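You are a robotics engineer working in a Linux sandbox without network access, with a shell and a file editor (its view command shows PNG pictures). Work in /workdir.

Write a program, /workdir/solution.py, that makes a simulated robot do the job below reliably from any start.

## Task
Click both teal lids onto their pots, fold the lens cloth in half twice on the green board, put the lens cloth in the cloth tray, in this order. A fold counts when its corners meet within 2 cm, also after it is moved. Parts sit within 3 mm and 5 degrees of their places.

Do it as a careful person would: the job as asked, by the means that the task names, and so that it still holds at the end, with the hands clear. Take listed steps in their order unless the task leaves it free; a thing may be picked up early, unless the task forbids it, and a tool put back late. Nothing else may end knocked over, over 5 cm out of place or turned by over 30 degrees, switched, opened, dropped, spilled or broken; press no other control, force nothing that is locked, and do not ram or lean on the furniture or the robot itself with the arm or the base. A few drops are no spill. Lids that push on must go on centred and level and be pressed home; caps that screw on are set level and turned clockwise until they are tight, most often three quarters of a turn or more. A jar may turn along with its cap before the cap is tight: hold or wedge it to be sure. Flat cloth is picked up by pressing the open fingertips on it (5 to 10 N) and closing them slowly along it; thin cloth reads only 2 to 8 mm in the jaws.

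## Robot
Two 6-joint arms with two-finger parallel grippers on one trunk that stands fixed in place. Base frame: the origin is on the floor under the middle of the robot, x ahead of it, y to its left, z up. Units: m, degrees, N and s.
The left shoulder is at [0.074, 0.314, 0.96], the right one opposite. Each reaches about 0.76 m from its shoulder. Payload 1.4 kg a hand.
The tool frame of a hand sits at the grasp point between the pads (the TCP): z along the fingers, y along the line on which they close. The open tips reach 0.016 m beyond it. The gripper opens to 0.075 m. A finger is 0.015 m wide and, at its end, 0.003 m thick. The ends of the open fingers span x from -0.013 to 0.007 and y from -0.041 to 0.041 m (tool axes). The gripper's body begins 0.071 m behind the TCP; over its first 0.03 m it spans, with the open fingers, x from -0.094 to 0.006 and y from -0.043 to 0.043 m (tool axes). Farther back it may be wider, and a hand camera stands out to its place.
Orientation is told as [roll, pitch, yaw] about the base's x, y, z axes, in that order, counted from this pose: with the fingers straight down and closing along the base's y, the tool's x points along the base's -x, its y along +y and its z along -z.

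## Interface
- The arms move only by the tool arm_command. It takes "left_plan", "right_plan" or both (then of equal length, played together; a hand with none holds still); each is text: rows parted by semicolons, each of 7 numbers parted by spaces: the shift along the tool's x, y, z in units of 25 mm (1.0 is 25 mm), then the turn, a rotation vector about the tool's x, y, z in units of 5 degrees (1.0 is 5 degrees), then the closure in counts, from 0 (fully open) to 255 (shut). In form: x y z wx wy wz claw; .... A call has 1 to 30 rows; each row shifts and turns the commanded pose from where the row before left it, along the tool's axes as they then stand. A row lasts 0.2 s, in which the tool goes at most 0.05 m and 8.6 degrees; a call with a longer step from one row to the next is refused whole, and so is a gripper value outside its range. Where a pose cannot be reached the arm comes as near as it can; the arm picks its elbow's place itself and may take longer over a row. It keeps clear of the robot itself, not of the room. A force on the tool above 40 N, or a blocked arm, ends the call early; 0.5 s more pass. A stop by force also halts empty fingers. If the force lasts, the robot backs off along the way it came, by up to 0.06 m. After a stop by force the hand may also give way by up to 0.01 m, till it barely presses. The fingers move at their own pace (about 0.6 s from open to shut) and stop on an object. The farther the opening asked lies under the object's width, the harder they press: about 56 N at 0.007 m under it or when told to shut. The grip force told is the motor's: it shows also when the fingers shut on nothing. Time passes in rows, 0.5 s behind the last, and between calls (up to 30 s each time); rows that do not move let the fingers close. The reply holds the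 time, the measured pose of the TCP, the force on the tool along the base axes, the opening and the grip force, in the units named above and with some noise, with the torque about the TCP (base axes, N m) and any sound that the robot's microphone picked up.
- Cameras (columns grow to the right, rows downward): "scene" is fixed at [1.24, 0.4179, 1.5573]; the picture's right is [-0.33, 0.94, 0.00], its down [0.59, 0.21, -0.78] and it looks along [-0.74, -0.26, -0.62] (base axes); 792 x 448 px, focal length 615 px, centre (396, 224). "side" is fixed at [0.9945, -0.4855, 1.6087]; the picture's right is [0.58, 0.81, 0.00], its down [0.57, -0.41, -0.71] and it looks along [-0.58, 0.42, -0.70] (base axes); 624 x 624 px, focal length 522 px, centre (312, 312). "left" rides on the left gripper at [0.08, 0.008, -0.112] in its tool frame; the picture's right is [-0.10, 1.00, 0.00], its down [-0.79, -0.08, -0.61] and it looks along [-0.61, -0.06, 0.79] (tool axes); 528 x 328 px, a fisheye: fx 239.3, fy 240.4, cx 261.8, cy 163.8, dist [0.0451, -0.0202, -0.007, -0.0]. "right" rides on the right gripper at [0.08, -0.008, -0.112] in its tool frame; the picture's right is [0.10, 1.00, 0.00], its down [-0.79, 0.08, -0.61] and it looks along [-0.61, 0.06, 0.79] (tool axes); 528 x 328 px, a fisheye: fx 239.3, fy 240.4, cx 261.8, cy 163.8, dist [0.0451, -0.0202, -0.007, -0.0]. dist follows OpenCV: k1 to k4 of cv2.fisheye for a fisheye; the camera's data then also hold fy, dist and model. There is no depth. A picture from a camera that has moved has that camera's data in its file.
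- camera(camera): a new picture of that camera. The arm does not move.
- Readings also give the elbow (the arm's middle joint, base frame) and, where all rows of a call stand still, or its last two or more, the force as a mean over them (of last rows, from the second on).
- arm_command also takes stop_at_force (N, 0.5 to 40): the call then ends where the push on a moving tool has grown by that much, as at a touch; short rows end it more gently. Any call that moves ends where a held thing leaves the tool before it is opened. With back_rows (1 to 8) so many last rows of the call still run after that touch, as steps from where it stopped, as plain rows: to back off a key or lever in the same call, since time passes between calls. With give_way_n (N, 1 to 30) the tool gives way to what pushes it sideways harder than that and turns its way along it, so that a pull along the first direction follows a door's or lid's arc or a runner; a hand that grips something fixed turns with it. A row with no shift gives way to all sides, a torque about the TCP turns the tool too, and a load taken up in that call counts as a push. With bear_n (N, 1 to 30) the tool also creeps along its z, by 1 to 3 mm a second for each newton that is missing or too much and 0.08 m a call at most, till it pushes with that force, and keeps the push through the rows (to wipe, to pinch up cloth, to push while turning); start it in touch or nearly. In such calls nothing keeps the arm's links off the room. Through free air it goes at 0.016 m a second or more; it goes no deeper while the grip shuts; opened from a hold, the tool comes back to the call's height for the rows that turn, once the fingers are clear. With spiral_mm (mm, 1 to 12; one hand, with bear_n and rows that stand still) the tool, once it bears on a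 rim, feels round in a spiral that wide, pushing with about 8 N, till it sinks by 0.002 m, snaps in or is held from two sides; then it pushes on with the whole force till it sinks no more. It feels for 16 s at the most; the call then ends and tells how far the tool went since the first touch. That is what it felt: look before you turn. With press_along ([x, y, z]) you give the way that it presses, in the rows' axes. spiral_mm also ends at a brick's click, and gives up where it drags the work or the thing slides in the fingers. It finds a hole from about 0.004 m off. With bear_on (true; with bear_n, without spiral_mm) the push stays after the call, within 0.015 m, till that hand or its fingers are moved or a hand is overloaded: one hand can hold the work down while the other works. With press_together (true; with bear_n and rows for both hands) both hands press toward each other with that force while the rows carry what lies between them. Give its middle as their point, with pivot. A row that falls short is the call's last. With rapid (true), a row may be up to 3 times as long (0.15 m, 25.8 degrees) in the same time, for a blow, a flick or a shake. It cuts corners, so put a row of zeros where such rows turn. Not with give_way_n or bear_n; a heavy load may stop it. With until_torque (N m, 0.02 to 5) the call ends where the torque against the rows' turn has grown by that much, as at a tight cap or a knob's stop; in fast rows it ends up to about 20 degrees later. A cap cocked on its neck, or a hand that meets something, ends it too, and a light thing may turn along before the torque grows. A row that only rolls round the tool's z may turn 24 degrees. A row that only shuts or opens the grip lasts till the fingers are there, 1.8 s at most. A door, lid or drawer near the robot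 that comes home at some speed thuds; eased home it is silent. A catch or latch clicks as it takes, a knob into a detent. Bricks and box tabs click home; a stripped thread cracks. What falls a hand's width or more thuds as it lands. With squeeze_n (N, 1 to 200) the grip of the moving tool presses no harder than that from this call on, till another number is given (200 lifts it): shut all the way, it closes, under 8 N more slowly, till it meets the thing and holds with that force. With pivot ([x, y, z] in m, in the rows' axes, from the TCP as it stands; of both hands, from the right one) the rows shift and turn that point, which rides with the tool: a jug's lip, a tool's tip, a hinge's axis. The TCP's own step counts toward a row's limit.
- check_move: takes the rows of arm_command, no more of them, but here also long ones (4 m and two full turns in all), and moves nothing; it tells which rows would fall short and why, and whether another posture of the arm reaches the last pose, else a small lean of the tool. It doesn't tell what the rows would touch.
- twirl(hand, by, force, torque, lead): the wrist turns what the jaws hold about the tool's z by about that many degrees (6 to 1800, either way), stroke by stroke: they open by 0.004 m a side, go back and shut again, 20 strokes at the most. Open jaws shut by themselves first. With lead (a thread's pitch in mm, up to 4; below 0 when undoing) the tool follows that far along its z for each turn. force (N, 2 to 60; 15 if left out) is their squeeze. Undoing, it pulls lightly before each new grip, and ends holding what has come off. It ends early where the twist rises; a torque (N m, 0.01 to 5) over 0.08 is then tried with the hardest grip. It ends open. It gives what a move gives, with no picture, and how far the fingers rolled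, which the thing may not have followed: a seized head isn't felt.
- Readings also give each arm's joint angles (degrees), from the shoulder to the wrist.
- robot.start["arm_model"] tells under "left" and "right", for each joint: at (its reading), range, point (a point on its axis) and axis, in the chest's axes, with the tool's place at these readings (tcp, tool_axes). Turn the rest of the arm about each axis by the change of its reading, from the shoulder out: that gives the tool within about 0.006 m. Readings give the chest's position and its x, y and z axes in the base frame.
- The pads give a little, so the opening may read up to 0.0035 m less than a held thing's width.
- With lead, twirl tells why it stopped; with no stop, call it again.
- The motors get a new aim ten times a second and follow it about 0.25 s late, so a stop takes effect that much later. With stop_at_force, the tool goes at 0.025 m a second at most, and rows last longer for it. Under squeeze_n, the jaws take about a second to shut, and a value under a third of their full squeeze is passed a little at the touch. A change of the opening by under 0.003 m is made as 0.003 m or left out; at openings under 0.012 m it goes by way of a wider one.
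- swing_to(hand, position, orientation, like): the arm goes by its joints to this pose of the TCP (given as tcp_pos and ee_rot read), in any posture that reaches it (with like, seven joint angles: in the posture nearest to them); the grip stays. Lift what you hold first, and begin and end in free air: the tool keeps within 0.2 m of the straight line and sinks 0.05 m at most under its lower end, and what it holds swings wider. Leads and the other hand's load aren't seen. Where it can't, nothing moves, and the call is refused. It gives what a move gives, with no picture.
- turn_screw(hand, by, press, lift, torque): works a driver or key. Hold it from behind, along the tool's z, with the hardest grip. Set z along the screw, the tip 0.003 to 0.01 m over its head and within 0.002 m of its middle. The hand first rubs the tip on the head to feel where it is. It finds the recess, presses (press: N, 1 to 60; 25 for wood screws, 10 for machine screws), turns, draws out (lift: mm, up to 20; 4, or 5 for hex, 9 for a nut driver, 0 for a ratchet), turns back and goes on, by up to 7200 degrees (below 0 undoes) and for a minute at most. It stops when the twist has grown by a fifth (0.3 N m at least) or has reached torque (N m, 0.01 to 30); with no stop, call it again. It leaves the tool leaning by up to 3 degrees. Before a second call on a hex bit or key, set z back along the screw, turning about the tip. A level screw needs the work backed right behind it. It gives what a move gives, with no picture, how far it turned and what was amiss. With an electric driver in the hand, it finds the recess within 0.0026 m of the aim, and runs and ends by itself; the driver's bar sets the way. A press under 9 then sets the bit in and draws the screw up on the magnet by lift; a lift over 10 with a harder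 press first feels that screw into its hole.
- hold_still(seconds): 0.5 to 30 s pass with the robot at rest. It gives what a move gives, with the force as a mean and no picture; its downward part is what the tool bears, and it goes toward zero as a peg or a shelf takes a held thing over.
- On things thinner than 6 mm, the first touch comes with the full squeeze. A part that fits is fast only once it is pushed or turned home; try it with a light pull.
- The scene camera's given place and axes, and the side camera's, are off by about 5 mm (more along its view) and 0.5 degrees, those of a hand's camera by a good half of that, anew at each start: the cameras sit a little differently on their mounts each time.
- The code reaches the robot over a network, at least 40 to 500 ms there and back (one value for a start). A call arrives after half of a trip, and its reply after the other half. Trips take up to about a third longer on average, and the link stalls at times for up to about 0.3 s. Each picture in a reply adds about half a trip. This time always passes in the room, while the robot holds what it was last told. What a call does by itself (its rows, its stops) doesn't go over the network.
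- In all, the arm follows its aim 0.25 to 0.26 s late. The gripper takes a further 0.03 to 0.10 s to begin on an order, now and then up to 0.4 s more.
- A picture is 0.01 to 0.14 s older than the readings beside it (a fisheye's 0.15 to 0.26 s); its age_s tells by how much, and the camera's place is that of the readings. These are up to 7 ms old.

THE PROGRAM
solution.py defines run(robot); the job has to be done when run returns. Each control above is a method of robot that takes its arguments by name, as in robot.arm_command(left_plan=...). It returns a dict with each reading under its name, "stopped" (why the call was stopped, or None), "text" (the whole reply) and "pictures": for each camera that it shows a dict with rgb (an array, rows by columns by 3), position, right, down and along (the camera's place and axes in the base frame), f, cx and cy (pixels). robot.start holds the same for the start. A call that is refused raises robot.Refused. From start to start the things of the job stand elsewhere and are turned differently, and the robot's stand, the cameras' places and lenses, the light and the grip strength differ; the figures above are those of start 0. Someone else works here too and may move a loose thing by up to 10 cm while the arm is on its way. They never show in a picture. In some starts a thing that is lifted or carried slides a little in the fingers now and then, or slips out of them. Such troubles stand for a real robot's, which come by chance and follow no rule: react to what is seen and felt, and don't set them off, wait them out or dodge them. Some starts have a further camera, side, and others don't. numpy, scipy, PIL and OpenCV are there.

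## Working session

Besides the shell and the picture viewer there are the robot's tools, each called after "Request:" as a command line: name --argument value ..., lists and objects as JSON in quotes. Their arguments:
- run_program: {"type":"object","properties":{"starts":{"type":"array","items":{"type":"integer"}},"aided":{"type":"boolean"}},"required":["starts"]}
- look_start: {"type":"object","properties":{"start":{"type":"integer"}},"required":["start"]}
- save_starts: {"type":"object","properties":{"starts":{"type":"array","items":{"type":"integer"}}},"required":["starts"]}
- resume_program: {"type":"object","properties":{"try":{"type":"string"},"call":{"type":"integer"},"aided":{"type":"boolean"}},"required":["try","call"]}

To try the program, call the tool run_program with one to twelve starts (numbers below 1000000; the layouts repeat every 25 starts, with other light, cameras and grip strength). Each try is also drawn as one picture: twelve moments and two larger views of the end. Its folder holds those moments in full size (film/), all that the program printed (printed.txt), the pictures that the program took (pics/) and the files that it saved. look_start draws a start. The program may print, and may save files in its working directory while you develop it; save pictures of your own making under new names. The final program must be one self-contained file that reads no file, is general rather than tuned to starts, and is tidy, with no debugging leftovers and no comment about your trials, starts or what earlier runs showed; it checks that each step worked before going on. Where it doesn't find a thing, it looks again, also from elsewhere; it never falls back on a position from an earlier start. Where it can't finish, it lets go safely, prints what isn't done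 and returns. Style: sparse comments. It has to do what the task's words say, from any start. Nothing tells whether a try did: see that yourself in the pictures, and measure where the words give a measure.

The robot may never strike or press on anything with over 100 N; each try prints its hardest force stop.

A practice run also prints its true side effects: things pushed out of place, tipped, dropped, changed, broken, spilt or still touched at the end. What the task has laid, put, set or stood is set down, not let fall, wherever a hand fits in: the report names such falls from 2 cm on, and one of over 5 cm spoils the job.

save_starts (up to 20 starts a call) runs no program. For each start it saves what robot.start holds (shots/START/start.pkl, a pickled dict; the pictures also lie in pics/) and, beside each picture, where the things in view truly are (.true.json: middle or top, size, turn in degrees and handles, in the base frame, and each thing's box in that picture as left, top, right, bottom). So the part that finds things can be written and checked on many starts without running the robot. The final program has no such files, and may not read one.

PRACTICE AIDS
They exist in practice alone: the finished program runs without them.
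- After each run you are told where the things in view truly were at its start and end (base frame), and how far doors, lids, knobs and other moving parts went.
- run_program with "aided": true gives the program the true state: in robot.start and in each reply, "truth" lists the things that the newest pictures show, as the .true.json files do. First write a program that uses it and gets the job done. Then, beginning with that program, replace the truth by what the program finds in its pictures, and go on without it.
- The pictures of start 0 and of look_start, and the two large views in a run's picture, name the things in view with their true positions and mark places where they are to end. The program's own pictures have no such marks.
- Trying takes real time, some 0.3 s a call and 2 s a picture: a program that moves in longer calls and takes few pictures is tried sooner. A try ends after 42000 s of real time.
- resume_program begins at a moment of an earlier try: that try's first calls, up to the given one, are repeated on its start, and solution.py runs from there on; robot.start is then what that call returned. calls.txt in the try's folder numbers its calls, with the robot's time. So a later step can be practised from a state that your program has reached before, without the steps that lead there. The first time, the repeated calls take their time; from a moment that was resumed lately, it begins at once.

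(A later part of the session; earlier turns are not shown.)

```bash
cd /workdir/dev; cat src/d_see.py src/f_cloth.py src/dbg.py
```

```text
# ---------------------------------------------------------------- seeing the cloth

SIDE = 0.32
TOP = Plan((0.2, -0.76), (0.86, 0.76), 0.002)


def cloth_map(view, board):
    """Cells of TOP that a picture shows as cloth, and those that it shows as bare board or wood."""
    beyond = board.beyond(TOP.xy)
    image, seen = TOP.draw(view, view.smooth(0.6), board.height(TOP.xy) + 0.002)
    r, g, b = image.transpose(2, 0, 1)
    tint = np.dstack([r - (g + b) / 2, 0.866 * (g - b)]) / (image.max(-1) + 8)[..., None]
    hue, strength = np.degrees(np.arctan2(tint[..., 1], tint[..., 0])), norm(tint)
    warm = seen & (hue > 20) & (hue < 66) & (strength > 0.2)

    def usual(cells, otherwise):
        return np.median(tint[cells], 0) if cells.sum() > 200 else otherwise

    def off(colour, palest, deepest):
        share = np.clip(tint @ colour / (colour @ colour), palest, deepest)
        return norm(tint - share[..., None] * colour)

    wood = usual(warm & (beyond > 0.01) & (strength < np.quantile(strength[warm], 0.97)) & (
        np.abs(board.local(TOP.xy)[..., 0]) < 0.3), 0.38 * toward(36))
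    yellow = usual(opened(warm & (hue > bearing(wood) + 4) & (strength > norm(wood) + 0.1), 2),
                   0.58 * toward(bearing(wood) + 11))
    from_cloth, from_wood = off(yellow, 0.55, 1.4), off(wood, 0.1, 1.7)
    on_board = (hue > 20) & (hue < 72) & (strength > 0.17)
    cloth = seen & np.where(beyond < -0.005, on_board, (from_cloth < from_wood) & (from_cloth < 0.09))
    green = (hue > 80) & (strength > 0.1) & (beyond < 0.005) & (g > 40)
    return cloth, seen & ~cloth & (green | (from_wood < 0.06) & (r > 60) & (strength > 0.12) & (beyond > -0.005))


class Shape:
    """The cloth's outline from above; what any picture shows as bare is left out."""

    def __init__(self, maps):
        cloth, bare = (np.any(parts, 0) for parts in zip(*maps))
        parts = blobs(opened(ndimage.binary_fill_holes(closed(opened(cloth & ~bare, 1), 2)), 2), 0.004 / TOP.cell ** 2)
        if not parts:
            raise Trouble("the cloth could not be found")
        self.mask = parts[0]
        self.area = self.mask.sum() * TOP.cell ** 2
        self.middle = TOP.xy[self.mask].mean(0)
        points = ndimage.gaussian_filter1d(TOP.place(outline(self.mask)), 1.2, axis=0, mode="wrap")[::-1]
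        run = np.r_[0, np.cumsum(norm(np.diff(points, axis=0)))]
        self.rim = np.c_[tuple(np.interp(np.arange(0, run[-1], TOP.cell), run, points[:, k]) for k in (0, 1))]
    def along(self, index, length):
        return self.rim[int(round(index + length / TOP.cell)) % len(self.rim)]

    def tips(self):
        ahead, behind = (unit(np.roll(self.rim, k, 0) - self.rim) for k in (-12, 12))
        convex = ahead[:, 0] * behind[:, 1] > ahead[:, 1] * behind[:, 0]
        sharp = np.where(convex, (ahead * behind).sum(1), -1)
        peaks = (sharp == ndimage.maximum_filter1d(sharp, 21, mode="wrap")) & (sharp > -0.7)
        return [Tip(self.rim, i) for i in np.flatnonzero(peaks)]


def fit_line(points):
    """A point of the line through these points, and its direction from the first to the last."""
    middle = points.mean(0)
    way = np.linalg.svd(points - middle, full_matrices=False)[2][0]
    return middle, way * np.sign(way @ (points[-1] - points[0]))


def meeting(a, b):
    return a[0] + a[1] * ((b[0] - a[0]) @ across(b[1])) / (a[1] @ across(b[1]) + 1e-9)


class Tip:
    """A point of the outline, with the ways its two edges leave it and how far they run straight."""

    def __init__(self, rim, index):
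        self.index = index
        sides = [rim[(index + sense * np.arange(len(rim) // 2)) % len(rim)] for sense in (1, -1)]
        lines = [fit_line(side[4:20]) for side in sides]
        self.ways = [line[1] for line in lines]
        self.angle = np.degrees(np.arccos(np.clip(self.ways[0] @ self.ways[1], -1, 1)))
        self.inward = unit(self.ways[0] + self.ways[1])
        self.place = meeting(*lines) if norm(meeting(*lines) - rim[index]) < 0.01 else rim[index]
        self.runs = [TOP.cell * next((k for k in range(8, len(side)) if np.abs(
            (side[3:k] - side[3]) @ across(unit(side[k] - side[3]))).max() > 0.003 + k * TOP.cell / 40), len(side))
            for side in sides]


class Box(Board):
    """The least rectangle about an outline, with its yaw near the board's."""

    def __init__(self, points, yaw):
        angle = cv2.minAreaRect((points * 1000).astype(np.float32))[2]
        super().__init__((0, 0), yaw + wrap(angle - yaw, 90))
        low, high = self.local(points).min(0), self.local(points).max(0)
        self.centre, self.half = self.place((low + high) / 2), (high - low) / 2


# ---------------------------------------------------------------- handling the cloth

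def leaning(hand, p, yaw, tilt=0.0):
    """Pose with the fingertips at p and about that yaw and tilt, leaning outward no more than reach asks."""
    out = heading(hand, p)
    R = aim(np.clip(wrap(yaw - out), -100, 100), tilt)
    poses = [with_tip_at(p, rot_z(out) @ rot_y(-lean) @ R) for lean in np.r_[0:100:2.5, 0:-40:-2.5]]
    return max(poses, key=lambda pose: min(leeway(hand, *pose), 4))


def touching(p, R):
    """Pose in which the lowest edge of the fingers' ends lies at p."""
    return p - R @ (TIP + vec(min(0.01, -R[2, 0] * 0.07), 0, 0)), R


def level_grip(hand, xy, ridges, turn=0.0, least_tilt=0.0):
    """Place, yaw and tilt for level jaws that pinch up a ridge along one of these bearings and can then turn."""
    out = heading(hand, xy)
    yaws = np.add.outer(ridges, np.arange(-180, 180, 7.5))
    costs = (np.abs(wrap(yaws - np.c_[ridges], 180)) + np.maximum(np.abs(wrap(yaws + turn - out)) - 90, 0)
             + np.abs(wrap(yaws - out)) / 20)
    for yaw in yaws.ravel()[np.argsort(costs.ravel())]:
        for tilt in np.arange(least_tilt, 41, 2.5):
            if all(leeway(hand, *touching(at(xy, z), aim(yaw, tilt))) > 1 for z in (TABLE_Z, BOARD_Z + 0.03)):
                return xy, wrap(yaw), tilt
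    raise Slip("the cloth is out of reach")


class Slip(Trouble):
    """The cloth is not held or does not lie as meant; another try may do better."""


class Cloth:
    """Pinches, carries and lays the cloth. A hand's pull is the bearing along which the cloth leaves it."""

    def __init__(self, arms, board):
        self.arms, self.board = arms, board
        self.held = {}  # For each hand that holds: its yaw less its pull, and the tilt that it keeps.
        self.shape = None

    def see(self):
        self.shape = Shape([cloth_map(self.arms.look(name), self.board) for name in self.arms.fixed])
        return self.shape

    def see_closely(self, hand="left"):
        arms = self.arms
        arms.swing({hand: overhead(arms, hand, at(self.see().middle, BOARD_Z), 0.3)}, rest=2)
        snap(arms, hand)  # DEBUG
        arms.park(hand)
        return self.shape

    def was_moved(self):
        bare = cloth_map(self.arms.look("scene"), self.board)[1] & (self.board.beyond(TOP.xy) < -0.005)
        return (bare & (cv2.erode(self.shape.mask.astype(np.uint8), disc(4)) > 0)).sum() > 80

    def spot(self, x, y, height):
        return at(self.board.place((x, y)), BOARD_Z + height)

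    def holds(self, hand):
        return self.arms.width(hand) > 0.0005

    def check(self, stopped=None):
        if stopped or not all(self.holds(hand) for hand in self.held):
            raise Slip(stopped or "the cloth is not in the fingers")

    def pinch(self, grips, pulls, width=0.04, force=7, keep_tilt=False):
        """grips hold for each hand the place, yaw and tilt of its jaws."""
        arms = self.arms

        def above(rise):
            return {hand: touching(at(xy, self.board.height(xy) + rise), aim(yaw, tilt))
                    for hand, (xy, yaw, tilt) in grips.items()}

        self.check(arms.swing({hand: (*leaning(hand, at(xy, BOARD_Z + 0.09), yaw, tilt), width)
                               for hand, (xy, yaw, tilt) in grips.items()}))
        self.check(arms.move({hand: [pose] for hand, pose in above(0.02).items()}, step=0.03, rest=1))
        if self.was_moved():
            raise Slip("the cloth was moved")
        arms.settle(above(0.016), 0.0015, 2)
        arms.move({hand: [pose] for hand, pose in above(0.003).items()}, step=0.008)
        for rows in (5, 1, 1):
            arms.press({hand: -force * UP for hand in grips}, pace=2)
            if not arms.grip({hand: 0.0 for hand in grips}, rows, squeeze_n=200):
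                break
            print('  closing stopped', [arms.width(h) for h in grips])  # DEBUG
            arms.opening.update({hand: arms.width(hand) for hand in grips})
        for h in grips if VERBOSE else (): print(f'  [{arms.robot.n}] pinch', h, 'yaw', round(grips[h][1]), 'tilt', grips[h][2], 'off', mm(arms.pose(h)[0] - above(0)[h][0]), 'w', arms.width(h))  # DEBUG
        arms.press({hand: 0 for hand in grips}, pace=4, rest=0)
        self.held.update({hand: (yaw - pulls[hand], tilt * keep_tilt) for hand, (_, yaw, tilt) in grips.items()})
        self.check(arms.move({hand: [pose] for hand, pose in above(0.025).items()}, step=0.012, rest=1))

    def pull(self, hand):
        return bearing(self.arms.aimed(hand)[1][:, 1]) - 90 - self.held[hand][0]

    def pose(self, hand, p, pull):
        twist, tilt = self.held[hand]
        return leaning(hand, p, pull + twist, tilt)

    def carry(self, paths, step=0.03, rest=0):
        """paths hold for each hand a list of the fingertips' places and pulls."""
        self.check(self.arms.move({hand: [self.pose(hand, *point) for point in path] for hand, path in paths.items()},
                                  step=step, rest=rest))

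    def taut(self, path, span):
        """Paths that keep both hands span apart; path lists their middle and the bearing from right to left."""
        return {hand: [(p + sense * at(toward(way), 0) * span / 2, way + 90 + 90 * sense) for p, way in path]
                for hand, sense in (("left", 1), ("right", -1))}

    def let_go(self, *hands, back=(0, 0), width=0.03):
        """Open, draw the fingers back and up out of the cloth, and park."""
        arms = self.arms
        arms.grip({hand: width for hand in hands}, 3)
        arms.move({hand: [self.pose(hand, arms.tip(hand) + at(back, rise), self.pull(hand)) for rise in (0.015, 0.08)]
                   for hand in hands}, step=0.025)
        for hand in hands:
            del self.held[hand]
        arms.park(*hands)

    def line(self):
        """The hands' middle, the bearing from the right to the left one, and their distance."""
        left, right = self.arms.tip("left"), self.arms.tip("right")
        return (left + right) / 2, bearing(left - right), norm(left - right)

    def lay(self, length, end, stretch=0.008, side=0.0):
        """Lift the cloth taut between the hands and trail it toward the robot, so that they end at that depth."""
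        (middle, way, span), yaw = self.line(), self.board.yaw + 90
        height = length + 0.03
        far = min(end + 1.3 * height, 0.17)
        self.carry(self.taut([(middle + 0.25 * length * UP, way), (middle + 0.75 * length * UP, way + 0.3 * wrap(yaw - way)),
                              (self.spot((far + end) / 2, side, height + 0.01), yaw), (self.spot(far, side, height), yaw)],
                             span + stretch), rest=3)
        self.carry(self.taut([(self.spot(far + (end - far) * t, side, height + (0.01 - height) * t), yaw)
                              for t in (0.25, 0.5, 0.75, 1)], span + stretch), rest=1)

    # ------------------------------------------------------------ spreading

    def pinch_corner(self, hand, tip, pull, later):
        """A ridge along one of its edges leaves a corner smooth."""
        grip = level_grip(hand, tip.place + 0.035 * tip.inward, [bearing(way) for way in tip.ways], later - pull)
        self.pinch({hand: grip}, {hand: pull})

    def pinch_edge(self, shape):
        """The right hand takes an edge a little way from a corner, so that the cloth will hang askew."""
        tip = min(shape.tips(), key=lambda tip: norm(tip.place) + max(abs(tip.angle - 90) - 12, 0) / 100)
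        side = int(np.argmax(tip.runs))
        sense, length = 1 - 2 * side, np.clip(tip.runs[side] - 0.01, 0.08, 0.1)
        way = unit(shape.along(tip.index, sense * length) - tip.place)
        pull = bearing(way) + sense * 50
        if VERBOSE: print('  corner', mm(tip.place), round(tip.angle), mm(tip.runs), 'side', side, 'pull', round(pull))  # DEBUG
        grip = level_grip("right", tip.place + length * way + 0.027 * sense * across(way), [pull], 90 - pull)
        self.pinch({"right": grip}, {"right": pull})

    def trail(self):
        """Hang the cloth from the right hand and draw it over the board; returns the corner that trails."""
        arms, depth, way = self.arms, -0.08, self.board.yaw + 90
        for _ in range(3):
            here, pull, start = arms.tip("right"), self.pull("right"), self.spot(depth, 0.13, 0.41)
            self.carry({"right": [(at(here + (start - here) * t, z), pull)
                                  for t, z in ((0, 0.88), (0.15, 1.05), (0.4, 1.17))]})
            self.check(arms.swing({"right": self.pose("right", start, way)}, rest=3))
            self.carry({"right": [(self.spot(depth, y, z), way) for y, z in (
                (0.13, 0.37), (0.08, 0.33), (-0.02, 0.27), (-0.1, 0.19), (-0.18, 0.11), (-0.26, 0.04))]}, rest=1)
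            hand = arms.tip("right")[:2]
            tip = max(self.see().tips(), key=lambda tip: (tip.place - hand) @ toward(way))
            note(self, 'trail')  # DEBUG
            x = self.board.local(tip.place)[0]
            if VERBOSE: print('  tail', mm(tip.place), round(tip.angle), mm(tip.runs), 'from hand', mm(norm(tip.place - hand)), 'x', mm(x))  # DEBUG
            if x > -0.16 and norm(tip.place - BASE["left"][:2]) < 0.62:
                return tip
            depth = np.clip(depth - 0.7 * (x + 0.08), -0.15, 0)
        raise Slip("no corner came within reach")

    def spread(self):
        self.pinch_edge(self.see())
        tip = self.trail()
        self.pinch_corner("left", tip, bearing(self.arms.tip("right")[:2] - tip.place), -90)
        self.lay(0.24, -0.17, 0.012)
        self.let_go("right")
        hand = self.arms.tip("left")[:2]
        tip = max(self.see().tips(), key=lambda tip: self.board.local(tip.place)[0])
        note(self, 'triangle')  # DEBUG
        if VERBOSE: print('  apex', mm(tip.place), round(tip.angle), mm(tip.runs), 'from hand', mm(norm(tip.place - hand)))  # DEBUG
        self.pinch_corner("right", tip, bearing(hand - tip.place), 90)
        self.lay(0.29, -0.18)
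        self.let_go(*HANDS)
        note(self, 'flat')  # DEBUG

    # ------------------------------------------------------------ folding

    def far_corners(self, shape):
        """The far left and far right corners."""
        tips = shape.tips()
        return [max(tips, key=lambda tip: self.board.local(tip.place) @ (1, sense)) for sense in (1, -1)]

    def halve(self):
        """Hang the flat cloth from the middles of its sides and lay it down doubled."""
        shape, middles = self.see(), {}
        for hand, tip, sense in zip(HANDS, self.far_corners(shape), (1, -1)):
            rim = [shape.along(tip.index, sense * length) for length in np.arange(0.1, 0.3, TOP.cell)]
            middles[hand] = min(rim, key=lambda p: abs(norm(p - tip.place) - SIDE / 2 + 0.002))
            print('  far corner', mm(tip.place), round(tip.angle), mm(tip.runs), end=' ')  # DEBUG
        way = unit(middles["left"] - middles["right"])
        print('across', mm(norm(middles["left"] - middles["right"])))  # DEBUG
        line = bearing(way)
        self.pinch({hand: level_grip(hand, middles[hand] - sense * 0.023 * way, [line], self.board.yaw + 90 - line)
                    for hand, sense in (("left", 1), ("right", -1))}, {"left": line + 180, "right": line}, 0.045)
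        self.lay(0.14, np.clip(0.375 - self.board.centre[0], -0.15, -0.06))
        self.let_go(*HANDS, back=-0.04 * toward(self.board.yaw), width=0.018)
        note(self, 'half')  # DEBUG

    def quarter(self, box):
        """Hang the doubled cloth from the middles of its long edges and lay it down toward the left."""
        out, way = toward(box.yaw), toward(box.yaw + 90)
        # The pinched edge stands stiff, so that the crease forms ahead of the fingers.
        self.pinch({"left": (box.place((0.008 - box.half[0], -0.031)), box.yaw - 45, 38),
                    "right": (box.place((box.half[0] - 0.012, -0.027)), box.yaw + 88, 38)},
                   {"left": box.yaw, "right": box.yaw + 180}, 0.052, 12, keep_tilt=True)
        middle, line, span = self.line()
        self.held = {hand: (twist + box.yaw - line - 180, tilt) for hand, (twist, tilt) in self.held.items()}
        end = np.clip(0.02 - self.board.centre[1], -0.02, 0.12) - self.board.local(middle)[1]

        def along(path):
            return self.taut([(at(middle[:2] + y * way, BOARD_Z + z), line) for y, z in path], span + 0.01)

        self.carry(along([(0, 0.1), (-0.02, 0.21), (end - 0.24, 0.2)]), rest=3)
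        self.carry(along([(end - 0.24 * (1 - t), 0.2 - 0.188 * t) for t in (0.25, 0.5, 0.75, 1)]), rest=1)
        self.let_go(*HANDS)
        note(self, 'quarter')  # DEBUG

VERBOSE=1

import json as _json, pickle as _pickle, os as _os
class Spy:
    """Development only: logs calls and keeps the truth."""
    def __init__(s,robot):
        s.r=robot; s.start=robot.start; s.Refused=robot.Refused; s.n=0; s.f=open('log.jsonl','w'); s.truth={}; s.keep(robot.start); s.t=0; s.npic=0
    def keep(s,r):
        new={}
        for t in r.get('truth') or []:
            if 'centre' in t: new.setdefault(t['name'],[]).append(t)
        s.truth.update(new)
    def __getattr__(s,name):
        def f(**k):
            r=getattr(s.r,name)(**k); s.n+=1; s.keep(r); s.t=r.get('time',s.t)
            d={a:b for a,b in r.items() if a not in('pictures','text','truth')}; d['n']=s.n; d['call']=name
            d['args']={a:(b if not a.endswith('_plan') else b.count(';')+1) for a,b in k.items()}
            d['truth']=[t for n in('lens cloth','teal lid','lens pad holder','green board','cloth tray') for t in s.truth.get(n,[])]
            s.f.write(_json.dumps(d,default=lambda o:np.asarray(o).tolist())+'\n'); s.f.flush()
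            return r
        return f
def mm(v): return np.round(np.asarray(v)*1000).astype(int).tolist()
def cloth_truth(spy): return spy.truth['lens cloth'][0]
def say_cloth(spy,t=''):
    c=cloth_truth(spy); print(f'[{spy.n}]',t,'corners',mm(c['own_corners']),'open',c['lies_open'],'top',c['top_z'])
def say_hand(arms,h,t=''):
    r=arms.reply; print(f'[{arms.robot.n}]',t,h,'tip',mm(arms.tip(h)),'F',r.get(h+'_mean force',r[h+'_force']),'w',r[h+'_width'],r[h+'_finger_force'],r['stopped'] or '')
_shots=[]
def snap(arms,*cams):
    for c in cams or arms.fixed:
        v=arms.look(c); _shots.append((arms.robot.n,c,v))
    _pickle.dump([(n,c,dict(v.__dict__)) for n,c,v in _shots],open('snaps.pkl','wb'))
def save_cal(arms,board,key):
    _os.makedirs('/workdir/dev/cal',exist_ok=True)
    _pickle.dump(({h:(m.errors,m.mount) for h,m in arms.models.items()},arms.fixed_poses,board.centre,board.yaw),open(f'/workdir/dev/cal/{key}.pkl','wb'))
def run_key(): return _os.path.basename(_os.getcwd()).split('start')[1].split('_')[0]
def load_cal(robot):
    st=dict(robot.start); sh=_pickle.load(open(f'/workdir/shots/{run_key()}/start.pkl','rb'))
    keep=robot.start; robot.start=sh; arms=Arms(robot); robot.start=keep
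    if 'left_tcp_pos' not in keep: keep=robot.hold_still(seconds=0.5)
    arms.reply=keep; arms.asked={h:arms.reading(h) for h in HANDS}; arms.opening={h:(0.0 if keep[h+'_finger_force']>3 else min(FULL_WIDTH,arms.width(h))) for h in HANDS}
    m,arms.fixed_poses,c,y=_pickle.load(open(f'/workdir/dev/cal/{run_key()}.pkl','rb'))
    for h in HANDS: arms.models[h].errors,arms.models[h].mount=m[h]
    return arms,Board(c,y)
Spy.lids=lambda s:[(mm(l['centre']),l['tilt']) for l in s.truth.get('teal lid',[])]
def note(cl,t,*cams):
    a=cl.arms; snap(a,*(cams or ['scene'])); c=cloth_truth(a.robot); P=np.array(c['own_corners']); x=''
    if t=='half':
        k=np.argsort(P[:,1]); x=f'pairs {mm(P[k[2]]-P[k[3]])} {mm(P[k[0]]-P[k[1]])}'
    if t in('quarter','tray'): x=f'GAP {mm(norm(P[:,None]-P[None]).max())} rel {mm(P[:,:2]-P[:,:2].mean(0))}'
    print(f'[{a.robot.n}] t{round(a.robot.t)}',t,x or mm(cl.board.local(P)),'open',c['lies_open'],'top',mm(c['top_z']-BOARD_Z),*[f'{h[0]}:w{a.width(h)}' for h in cl.held])
def begin(robot):
    spy=Spy(robot)
    if _os.path.exists(f'/workdir/dev/cal/{run_key()}.pkl'):
        arms,board=load_cal(spy)
        if spy.start.get('time',1)==0: arms.park(*HANDS)
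    else:
        arms=Arms(spy); board=rough_board(arms.look('scene')); arms.park(*HANDS); board,ok=calibrate(arms,board); print('calibrated',ok); save_cal(arms,board,run_key())
    return arms,board
```

```bash
cd /workdir/dev; cat src/e_q.py; cat x b z.py
```

```text
def true_box(cl):
    snap(cl.arms,'scene'); c=np.array(cloth_truth(cl.arms.robot)['own_corners'])[:,:2]; k=np.argsort(c[:,1]); r,l=c[k[:2]].mean(0),c[k[2:]].mean(0); w=unit(l-r); o=-across(w)
    b=Board((l+r)/2-o*.079,bearing(o)); return b
def edge_near(cl,h,point,out,reach=.04):
    cloth,bare=cloth_map(cl.arms.look(h),cl.board); d=TOP.xy[opened(cloth,1)&(cv2.dilate(opened(bare,1).astype(np.uint8),disc(1))>0)]-point
    off=d@toward(out); off=off[(np.abs(d@across(toward(out)))<reach)&(np.abs(off)<.025)]
    return np.median(off)+.001 if len(off)>5 else 0.
def seen_box(cl):
    S=cl.see(); b=Box(S.rim,cl.board.yaw); print('box',mm(2*b.half),'at',mm(cl.board.local(b.centre)),'yaw',round(b.yaw-cl.board.yaw,1),'fill',round(S.area/4/b.half.prod(),2)); return b
def ask(cl,G,w=.04):
    arms=cl.arms; plans={}
    for h,gs in G.items():
        p,R=arms.asked[h]; rows=[]
        for g in gs:
            P,Q=arms.models[h].read(*g[:2]); rows.append(' '.join(f'{v:.4f}' for v in np.r_[R.T@(P-p)/.025,np.degrees(rot_log(R.T@Q))/5])+f' {round(255*(1-(g[2] if len(g)>2 else w)/FULL_WIDTH))}'); p,R=P,Q
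        plans[h+'_plan']=';'.join(rows)
    return arms.robot.check_move(**plans)
def shut(arms,hands,force=7):
    for rows in(5,1,1):
        arms.press({h:-force*UP for h in hands},pace=2)
        if not arms.grip({h:0. for h in hands},rows,squeeze_n=200): break
    arms.press({h:0 for h in hands},pace=4,rest=0)
    for h in hands: arms.asked[h]=arms.reading(h)
def saddle(cl,b,P,end=.13,H=.18,pull=.004,tilts=(38,22),low=.01):
    arms=cl.arms; X=at(toward(b.yaw),0); Y=at(toward(b.yaw+90),0); R={h:aim(b.yaw,t) for h,t in zip(HANDS,tilts)}; far=end-1.3*H
    def V(pts,**k): return arms.move({h:[touching(at(P[h],BOARD_Z)+y*Y+z*UP+s*X*pull/2,R[h]) for y,z in pts] for h,s in(('left',-1),('right',1))},**{'step':.03,**k})
    V([(0,.04)],step=.015,rest=1); snap(arms,'scene'); V([(0,.11),(-.02,.19),(far,H+.01),(far,H)],rest=3); snap(arms,'scene','side')
    for ts in((.25,.5),(.75,1)): V([(far+(end-far)*t,H+(low-H)*t) for t in ts],rest=1); snap(arms,'scene')
    note(cl,'quarter','side'); arms.grip({h:.018 for h in HANDS},3); V([(end+.04,.025),(end+.04,.09)],step=.025); arms.park(*HANDS); note(cl,'quarter','scene','side'); seen_box(cl)

def toe(arms,h):
    p,R=arms.pose(h); return p+R@(TIP+vec(.01,0,0))
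def edge_from(cl,h,out,pics=True):
    arms=cl.arms; v=arms.look(h); pics and _shots.append((arms.robot.n,h,v)); O=at(toward(out),0); A=at(toward(out+90),0); t=np.arange(-.025,.035,.00025)
    level=hues(v.smooth(.6))[0]; P=toe(arms,h)+np.arange(-.01,.0101,.002)[:,None,None]*A+t[:,None]*O; g=v.sample(level,v.pixel(P))
    lo,hi=np.median(g[:,:12]),np.median(g[:,-12:]); return np.median(t[np.cumsum(g-(lo+hi)/2,1).argmin(1)])
def land(cl,h,p,R,force=3):
    arms=cl.arms; ab=lambda r:touching(p+r*UP,R)
    arms.go(h,ab(.008),step=.012); arms.settle({h:ab(.007)},.0008,3); arms.go(h,ab(0),step=.005); arms.press({h:-force*UP}); return toe(arms,h)
def rise(cl,h,r=.009):
    arms=cl.arms; arms.press({h:0},pace=4,rest=0); arms.asked[h]=arms.reading(h); p,R=arms.pose(h); arms.go(h,(p+r*UP,R),step=.01)
def under(cl,b,strip=.007,inset=.003,tilt=22,w=.04,off=0):
    arms=cl.arms; h='right'; R=aim(b.yaw,tilt); X=at(toward(b.yaw),0); E=at(b.place((.079,off)),BOARD_Z+.004); z=np.zeros(3)
    arms.swing({h:(*touching(E-.012*X+.09*UP,R),w)}); arms.go(h,touching(E-.012*X+.02*UP,R)); T=land(cl,h,E-.012*X,R); e0=edge_from(cl,h,b.yaw); print('top',mm(T-E),'edge',mm(e0),end=' '); sent=0
    for _ in range(8):
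        arms.send({h:[(arms.asked[h][1].T@(-X*.0025),z,w)]*2}); sent+=.005; moved=(T-toe(arms,h))@X
        if moved<.003: continue
        e=edge_from(cl,h,b.yaw); print((mm(moved),mm(e)),end='')
        if e-e0>strip-.003: break
    G=toe(arms,h)+X*(e+.003-inset)-.002*UP; arms.send({h:[(arms.asked[h][1].T@(X*(sent-moved)*.4),z,w)]*2}); rise(cl,h)
    T=land(cl,h,G,R); print(' strip',mm(T-G),'edge',mm(edge_from(cl,h,b.yaw)),end=' '); shut(arms,[h]); print(f'[{arms.robot.n}] shut',mm(toe(arms,h)-G),arms.width(h)); snap(arms,h)
    return toe(arms,h)
def centre(cl,b,inset=.004,tilt=38,w=.04,off=0,yaw=0):
    arms=cl.arms; h='left'; R=aim(b.yaw+yaw,tilt); X=at(toward(b.yaw),0); Y=at(toward(b.yaw+90),0); E=at(b.place((-.079,off)),BOARD_Z+.004)
    arms.swing({h:(*touching(E+.07*UP+.1*Y,R),w)}); arms.go(h,touching(E+.008*X+.025*UP,R)); T=land(cl,h,E+.008*X,R); e=edge_from(cl,h,b.yaw+180); print('crease',mm(T-E),mm(e),end=' ')
    if abs(e-inset)>.002: rise(cl,h); T=land(cl,h,T-X*(e-inset),R); print(mm(edge_from(cl,h,b.yaw+180)),end=' ')
    shut(arms,[h]); print(f'[{arms.robot.n}] shut',mm(toe(arms,h)-T),arms.width(h)); snap(arms,h)
    return toe(arms,h)
def corners(cl,t,b=None):
    c=np.array(cloth_truth(cl.arms.robot)['own_corners']); print(t,mm(c-c.mean(0)),'z',mm(c[:,2].mean()-BOARD_Z))
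def tent(cl,b,P,end=(.03,.1),H=.2,tilt=22,turn=0,way=90,low=.012,run=.26,pics=1):
    arms=cl.arms; h='right'; D=at(toward(b.yaw+turn+way),0); G=cl.spot(*end,0); P=at(P,BOARD_Z); L=lambda p,t=turn:leaning(h,p,b.yaw+t,tilt)
    arms.go(h,L(P+.04*UP,0),step=.015,rest=1); snap(arms,'scene'); X=at(toward(b.yaw),0)
    arms.go(h,L(P+.11*UP-.02*X,0),L(P+.21*UP-.05*X,0),L(G-run*D+(H+.01)*UP),L(G-run*D+H*UP),step=.03,rest=3); snap(arms,'scene','side'); corners(cl,'hang')
    for ts in((.25,.5),(.75,1)): arms.go(h,*[L(G-run*(1-t)*D+UP*(H+(low-H)*t)) for t in ts],step=.03,rest=1); snap(arms,'scene')
    note(cl,'quarter'); arms.grip({h:.018},3); arms.go(h,L(G+.03*D+.025*UP),L(G+.03*D+.09*UP),step=.025); arms.park(h); note(cl,'quarter','scene','side'); seen_box(cl)
def edge_line(cl,h,out,pics=True,drop=0):
    arms=cl.arms; v=arms.look(h); pics and _shots.append((arms.robot.n,h,v)); O=at(toward(out),0); A=at(toward(out+90),0); t=np.arange(-.02,.035,.00025); s=np.r_[-.06:-.034:.004,-.012:.0121:.004,.036:.061:.004]
    level=hues(v.smooth(.6))[0]; g=v.sample(level,v.pixel(toe(arms,h)-drop*UP+s[:,None,None]*A+t[:,None]*O))
    lo,hi=np.median(g[:,:12]),np.median(g[:,-12:]); e=t[np.cumsum(g-(lo+hi)/2,1).argmin(1)]; k=np.median([(e[j]-e[i])/(s[j]-s[i]) for i in range(len(s)) for j in range(i+3,len(s))])
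    return np.median((e-k*s)[np.abs(s)<.02]),-np.degrees(k)
def stair(cl,b,drag=.01,x=-.02,tilt=22,w=.06):
    arms=cl.arms; h='right'; R=aim(b.yaw,tilt); X=at(toward(b.yaw),0); E=at(b.place((x,0)),BOARD_Z+.005); z=np.zeros(3)
    arms.swing({h:(*touching(E+.09*UP,R),w)}); arms.go(h,touching(E+.02*UP,R)); T=land(cl,h,E,R); sent=moved=0
    for _ in range(8):
        s=np.clip(drag-moved,.002,.005); arms.send({h:[(arms.asked[h][1].T@(-X*s/2),z,w)]*2}); sent+=s; moved=(T-toe(arms,h))@X
        if moved>drag-.001: break
    arms.send({h:[(arms.asked[h][1].T@(X*(sent-moved)*.4),z,w)]*2}); rise(cl,h,.015); snap(arms,'scene'); print('dragged',mm(moved),end=' '); corners(cl,'')
def strip(cl,b,inset=.0035,tilt=22,w=.04,off=0):
    arms=cl.arms; h='right'; yaw=b.yaw; X=at(toward(yaw),0); G=at(b.place((.079-.008,off)),BOARD_Z+.005); arms.go(h,(*touching(G+.012*UP,aim(yaw,tilt)),w))
    for i in range(4):
        T=land(cl,h,G,aim(yaw,tilt)); e,k=edge_line(cl,h,yaw,drop=0 if i else .0015); print(f'e{e*1000:.1f} k{k:.1f} z{mm(T[2]-BOARD_Z)}',end=' ')
        if i and abs(e-inset)<.0012 and abs(k)<2.5: break
        rise(cl,h,.007); G=T+X*(e-inset); yaw+=k
    shut(arms,[h]); print(f'[{arms.robot.n}] shut',mm(toe(arms,h)-T),arms.width(h)); snap(arms,h); corners(cl,'held'); return toe(arms,h)
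def at_crease(cl,b,h='right',inset=.004,tilt=10,w=.045,off=0,force=8):
    arms=cl.arms; R=aim(b.yaw,tilt); X=at(toward(b.yaw),0); E=at(b.place((-.079,off)),BOARD_Z+.005)
    arms.swing({h:(*touching(E+.09*UP,R),w)}); arms.go(h,touching(E+.012*X+.025*UP,R)); T=land(cl,h,E+.012*X,R); e,k=edge_line(cl,h,b.yaw+180); print('crease',mm(T-E),mm(e),round(k),end=' ')
    if abs(e-inset)>.004: rise(cl,h,.012); T=land(cl,h,T-X*(e-inset),R); print(mm(edge_line(cl,h,b.yaw+180)[0]),end=' ')
    shut(arms,[h],force); print(f'[{arms.robot.n}] shut',mm(toe(arms,h)-T),arms.width(h)); snap(arms,h,'side'); corners(cl,'held'); return toe(arms,h)
def tent_c(cl,b,P,h='right',end=(-.1,.1),H=.2,tilt=10,pitch=0,low=.012,run=.26,back=0):
    arms=cl.arms; D=at(toward(b.yaw+90),0); G=cl.spot(*end,0); P=at(P,BOARD_Z); L=lambda p,t=pitch:leaning(h,p,b.yaw,tilt+t); X=at(toward(b.yaw),0)
    arms.go(h,L(P+.05*UP-back*X,0),step=.015,rest=1); snap(arms,'scene'); arms.go(h,L(P+.11*UP+(.02-back)*X,0),step=.02,rest=1); snap(arms,'scene')
    arms.go(h,L(P+.21*UP+(.04-back)*X),step=.025,rest=2); snap(arms,'scene'); arms.go(h,L(G-run*D+(H+.01)*UP),L(G-run*D+H*UP),step=.03,rest=3); snap(arms,'scene','side'); corners(cl,'hang')
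    for ts in((.25,.5),(.75,1)): arms.go(h,*[L(G-run*(1-t)*D+UP*(H+(low-H)*t)) for t in ts],step=.03,rest=1); snap(arms,'scene')
    note(cl,'quarter'); arms.grip({h:.018},3); arms.go(h,L(G+.03*D+.025*UP),L(G+.03*D+.09*UP),step=.025); arms.park(h); note(cl,'quarter','scene','side'); seen_box(cl)
def diamond(cl,b,P,h='right',end=(-.05,.13),H=.245,tilt=30,pitch=45,low=.012,run=.31,pull=0,shake=0,pics=1):
    arms=cl.arms; D=at(toward(b.yaw+90),0); G=cl.spot(*end,0); P=at(P,BOARD_Z); L=lambda p,t=pitch:leaning(h,p,b.yaw,tilt-t); X=at(toward(b.yaw),0); S=lambda *c:pics and snap(arms,*c)
    up=lambda z:L(P+z*UP+X*(1-pull)*(.16-np.sqrt(.16**2-min(z,.113)**2)),pitch/45*np.degrees(np.arcsin(min(z,.113)/.16)))
    arms.go(h,up(.03),up(.07),up(.11),step=.015,rest=1); S('scene'); arms.go(h,up(.16),step=.02,rest=1); S('scene')
    arms.go(h,up(H+.01),step=.025,rest=3); S('scene','side'); corners(cl,'up'); top=G-run*D+H*UP
    arms.go(h,L(top+.01*UP),*[L(top+UP*z) for z in(.05,.01)*shake],L(top),step=.03,rest=3); snap(arms,'scene','side'); corners(cl,'hang')
    for ts in((.25,.5),(.75,1)): arms.go(h,*[L(G-run*(1-t)*D+UP*(H+(low-H)*t)) for t in ts],step=.03,rest=1); S('scene')
    arms.grip({h:.018},3); arms.go(h,L(G+.03*D+.025*UP),L(G+.03*D+.09*UP),step=.025); arms.park(h); note(cl,'quarter','scene','side'); seen_box(cl)
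def prime(cl,b,P,h='right',tilt=10,up=.04,w=.03):
    arms=cl.arms; P=at(P,BOARD_Z); R=aim(b.yaw,tilt)
    if up: arms.go(h,touching(P+up*UP,R),step=.015,rest=1); snap(arms,'scene'); arms.go(h,touching(P+.008*UP,R),step=.015)
    arms.grip({h:w},2); arms.go(h,touching(P+.07*UP,R),step=.02,rest=1); snap(arms,'scene'); corners(cl,'primed')
def on_ridge(cl,b,P,h='right',tilt=22,inset=.012,w=.055,force=0,high=.006,twist=0):
    arms=cl.arms; R=aim(b.yaw+twist,tilt); G=at(P[:2]+toward(b.yaw)*(.158-inset),BOARD_Z)
    arms.go(h,(*touching(G+.07*UP,R),w),touching(G+.03*UP,R),rest=1); snap(arms,h); arms.settle({h:touching(G+.025*UP,R)},.001,2); arms.go(h,touching(G+high*UP,R),step=.008,rest=1); snap(arms,h)
    if force: shut(arms,[h],force)
    else: arms.grip({h:0.},5,squeeze_n=200)
    print(f'[{arms.robot.n}] ridge',mm(toe(arms,h)-G),arms.width(h)); snap(arms,h); corners(cl,'held'); return toe(arms,h)
def crease(cl,b,h='right',inset=.005,tilt=3,w=.045,off=0,force=8):
    arms=cl.arms; R=aim(b.yaw,tilt); X=at(toward(b.yaw),0); E=at(b.place((-.079,off)),BOARD_Z+.005); G=E+.008*X; toe_on=lambda p:p+(R@vec(min(0.01,-R[2,0]*.07)-.01,0,0))
    arms.swing({h:(*touching(E+.09*UP,R),w)})
    for k in range(3):
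        arms.go(h,(*touching(toe_on(G)+.02*UP,R),w))
        for i in range(3):
            T=land(cl,h,toe_on(G),R); e,_=edge_line(cl,h,b.yaw+180); print('crease',mm(T-E),mm(e),end=' ')
            if abs(e-inset)<.0022: break
            rise(cl,h,.012); G=at(T-X*(e-inset),G[2])
        shut(arms,[h],force); print(f'[{arms.robot.n}] shut',mm(toe(arms,h)-T),arms.width(h))
        if cl.holds(h): break
        arms.grip({h:w}); rise(cl,h,.02); inset+=.003
    snap(arms,h); corners(cl,'held'); return toe(arms,h)
def straddle(cl,b,P,h='right',tilt=10,inset=.06,w=.04,stages=((.021,.015),(.011,0))):
    arms=cl.arms; R=aim(b.yaw,tilt); G=at(P[:2]+toward(b.yaw)*(.158-inset),BOARD_Z)
    arms.go(h,(*touching(G+.07*UP,R),w),touching(G+.04*UP,R),rest=1); arms.settle({h:touching(G+.035*UP,R)},.001,2)
    for z,o in stages:
        arms.go(h,touching(G+z*UP,R),step=.006,rest=1); arms.grip({h:o},3,squeeze_n=200); snap(arms,h); corners(cl,f'[{arms.robot.n}] {mm(toe(arms,h)-G)} w{arms.width(h)}')
    return toe(arms,h)
def lay2(cl,b,P,h='right',end=(-.01,.1),H=.19,tilt=10,run=.25,low=.012,roll=0,back=.03,w=.018,pics=1):
    arms=cl.arms; D=at(toward(b.yaw+90),0); X=at(toward(b.yaw),0); G=cl.spot(*end,0); P=at(P,BOARD_Z); S=lambda *c:pics and snap(arms,*c)
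    L=lambda p,r=0:with_tip_at(p,rot_exp(-X*np.radians(r))@leaning(h,p,b.yaw,tilt)[1])
    arms.go(h,L(P+.04*UP),L(P+.11*UP),L(P+(H+.01)*UP),L(G-run*D+(H+.01)*UP),L(G-run*D+H*UP),step=.03,rest=3); S('scene','side'); corners(cl,'hang')
    for ts in((.25,.5),(.75,1)): arms.go(h,*[L(G-run*(1-t)*D+UP*(H+(low-H)*t),roll*t) for t in ts],step=.03,rest=1); S('scene')
    corners(cl,'laid'); arms.grip({h:w},3); out=-L(G,roll)[1][:,2]; arms.go(h,L(G+low*UP+.04*out,roll),step=.012); arms.go(h,L(G+low*UP+.04*out+.06*UP,roll/2)); arms.park(h); note(cl,'quarter','scene','side'); seen_box(cl)
#!/bin/bash
cd /workdir/dev; printf 'def run(robot):\n    arms,board=begin(robot); cl=Cloth(arms,board); %s\n' "$1" > src/e_p.py; ./b e_q.py e_p.py
#!/bin/bash
cd /workdir/dev; ./build.sh a_geo.py b_robot.py c_lids.py d_see.py f_cloth.py dbg.py "$@"
exec(open('dl.py').read())
# z.py run[,run] cols size width [cams]: pictures cropped about the cloth, with its true corners
cols=int(sys.argv[2]); S=int(sys.argv[3]); W=float(sys.argv[4]); ims=[]; sel=sys.argv[5].split(',') if len(sys.argv)>5 else None
for pre in sys.argv[1].split(','):
  for run in sorted(os.path.basename(g) for g in glob.glob(f'/workdir/runs/{pre}*')):
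    L={d['n']:d for d in map(json.loads,open(f'../runs/{run}/log.jsonl'))}; sn=snaps(run)
    for n,cam,v in sn[-int(os.environ.get('LAST',0)):]:
        if sel and cam not in sel and str(n) not in sel: continue
        T=[t for t in L[n]['truth'] if t['name']=='lens cloth']
        c=np.array(T[0]['centre'])+vec(0,0,.01); u=v.pixel(c); k=S/(W*v.focal[0]/norm(c-v.p))
        if cam in HANDS: u=v.pixel(v.tool[0]+v.tool[1]@TIP); k=S/float(os.environ.get("PX",400))
        o=vec(S/2,S*.42); im=cv2.warpAffine(v.rgb,np.c_[k*np.eye(2),o-k*u],(S,int(S*.8)),flags=cv2.INTER_CUBIC)
        for j,p in enumerate(T[0]['own_corners']): w=tuple(np.round((v.pixel(p)-u)*k+o).astype(int).tolist()); cv2.circle(im,w,3,(255,0,0),1); cv2.putText(im,str(j),w,0,.45,(255,0,0),1)
        ims.append(label(im,f'{run} {n} {cam}'))
grid(ims,min(cols,len(ims)),'s1.png')
```

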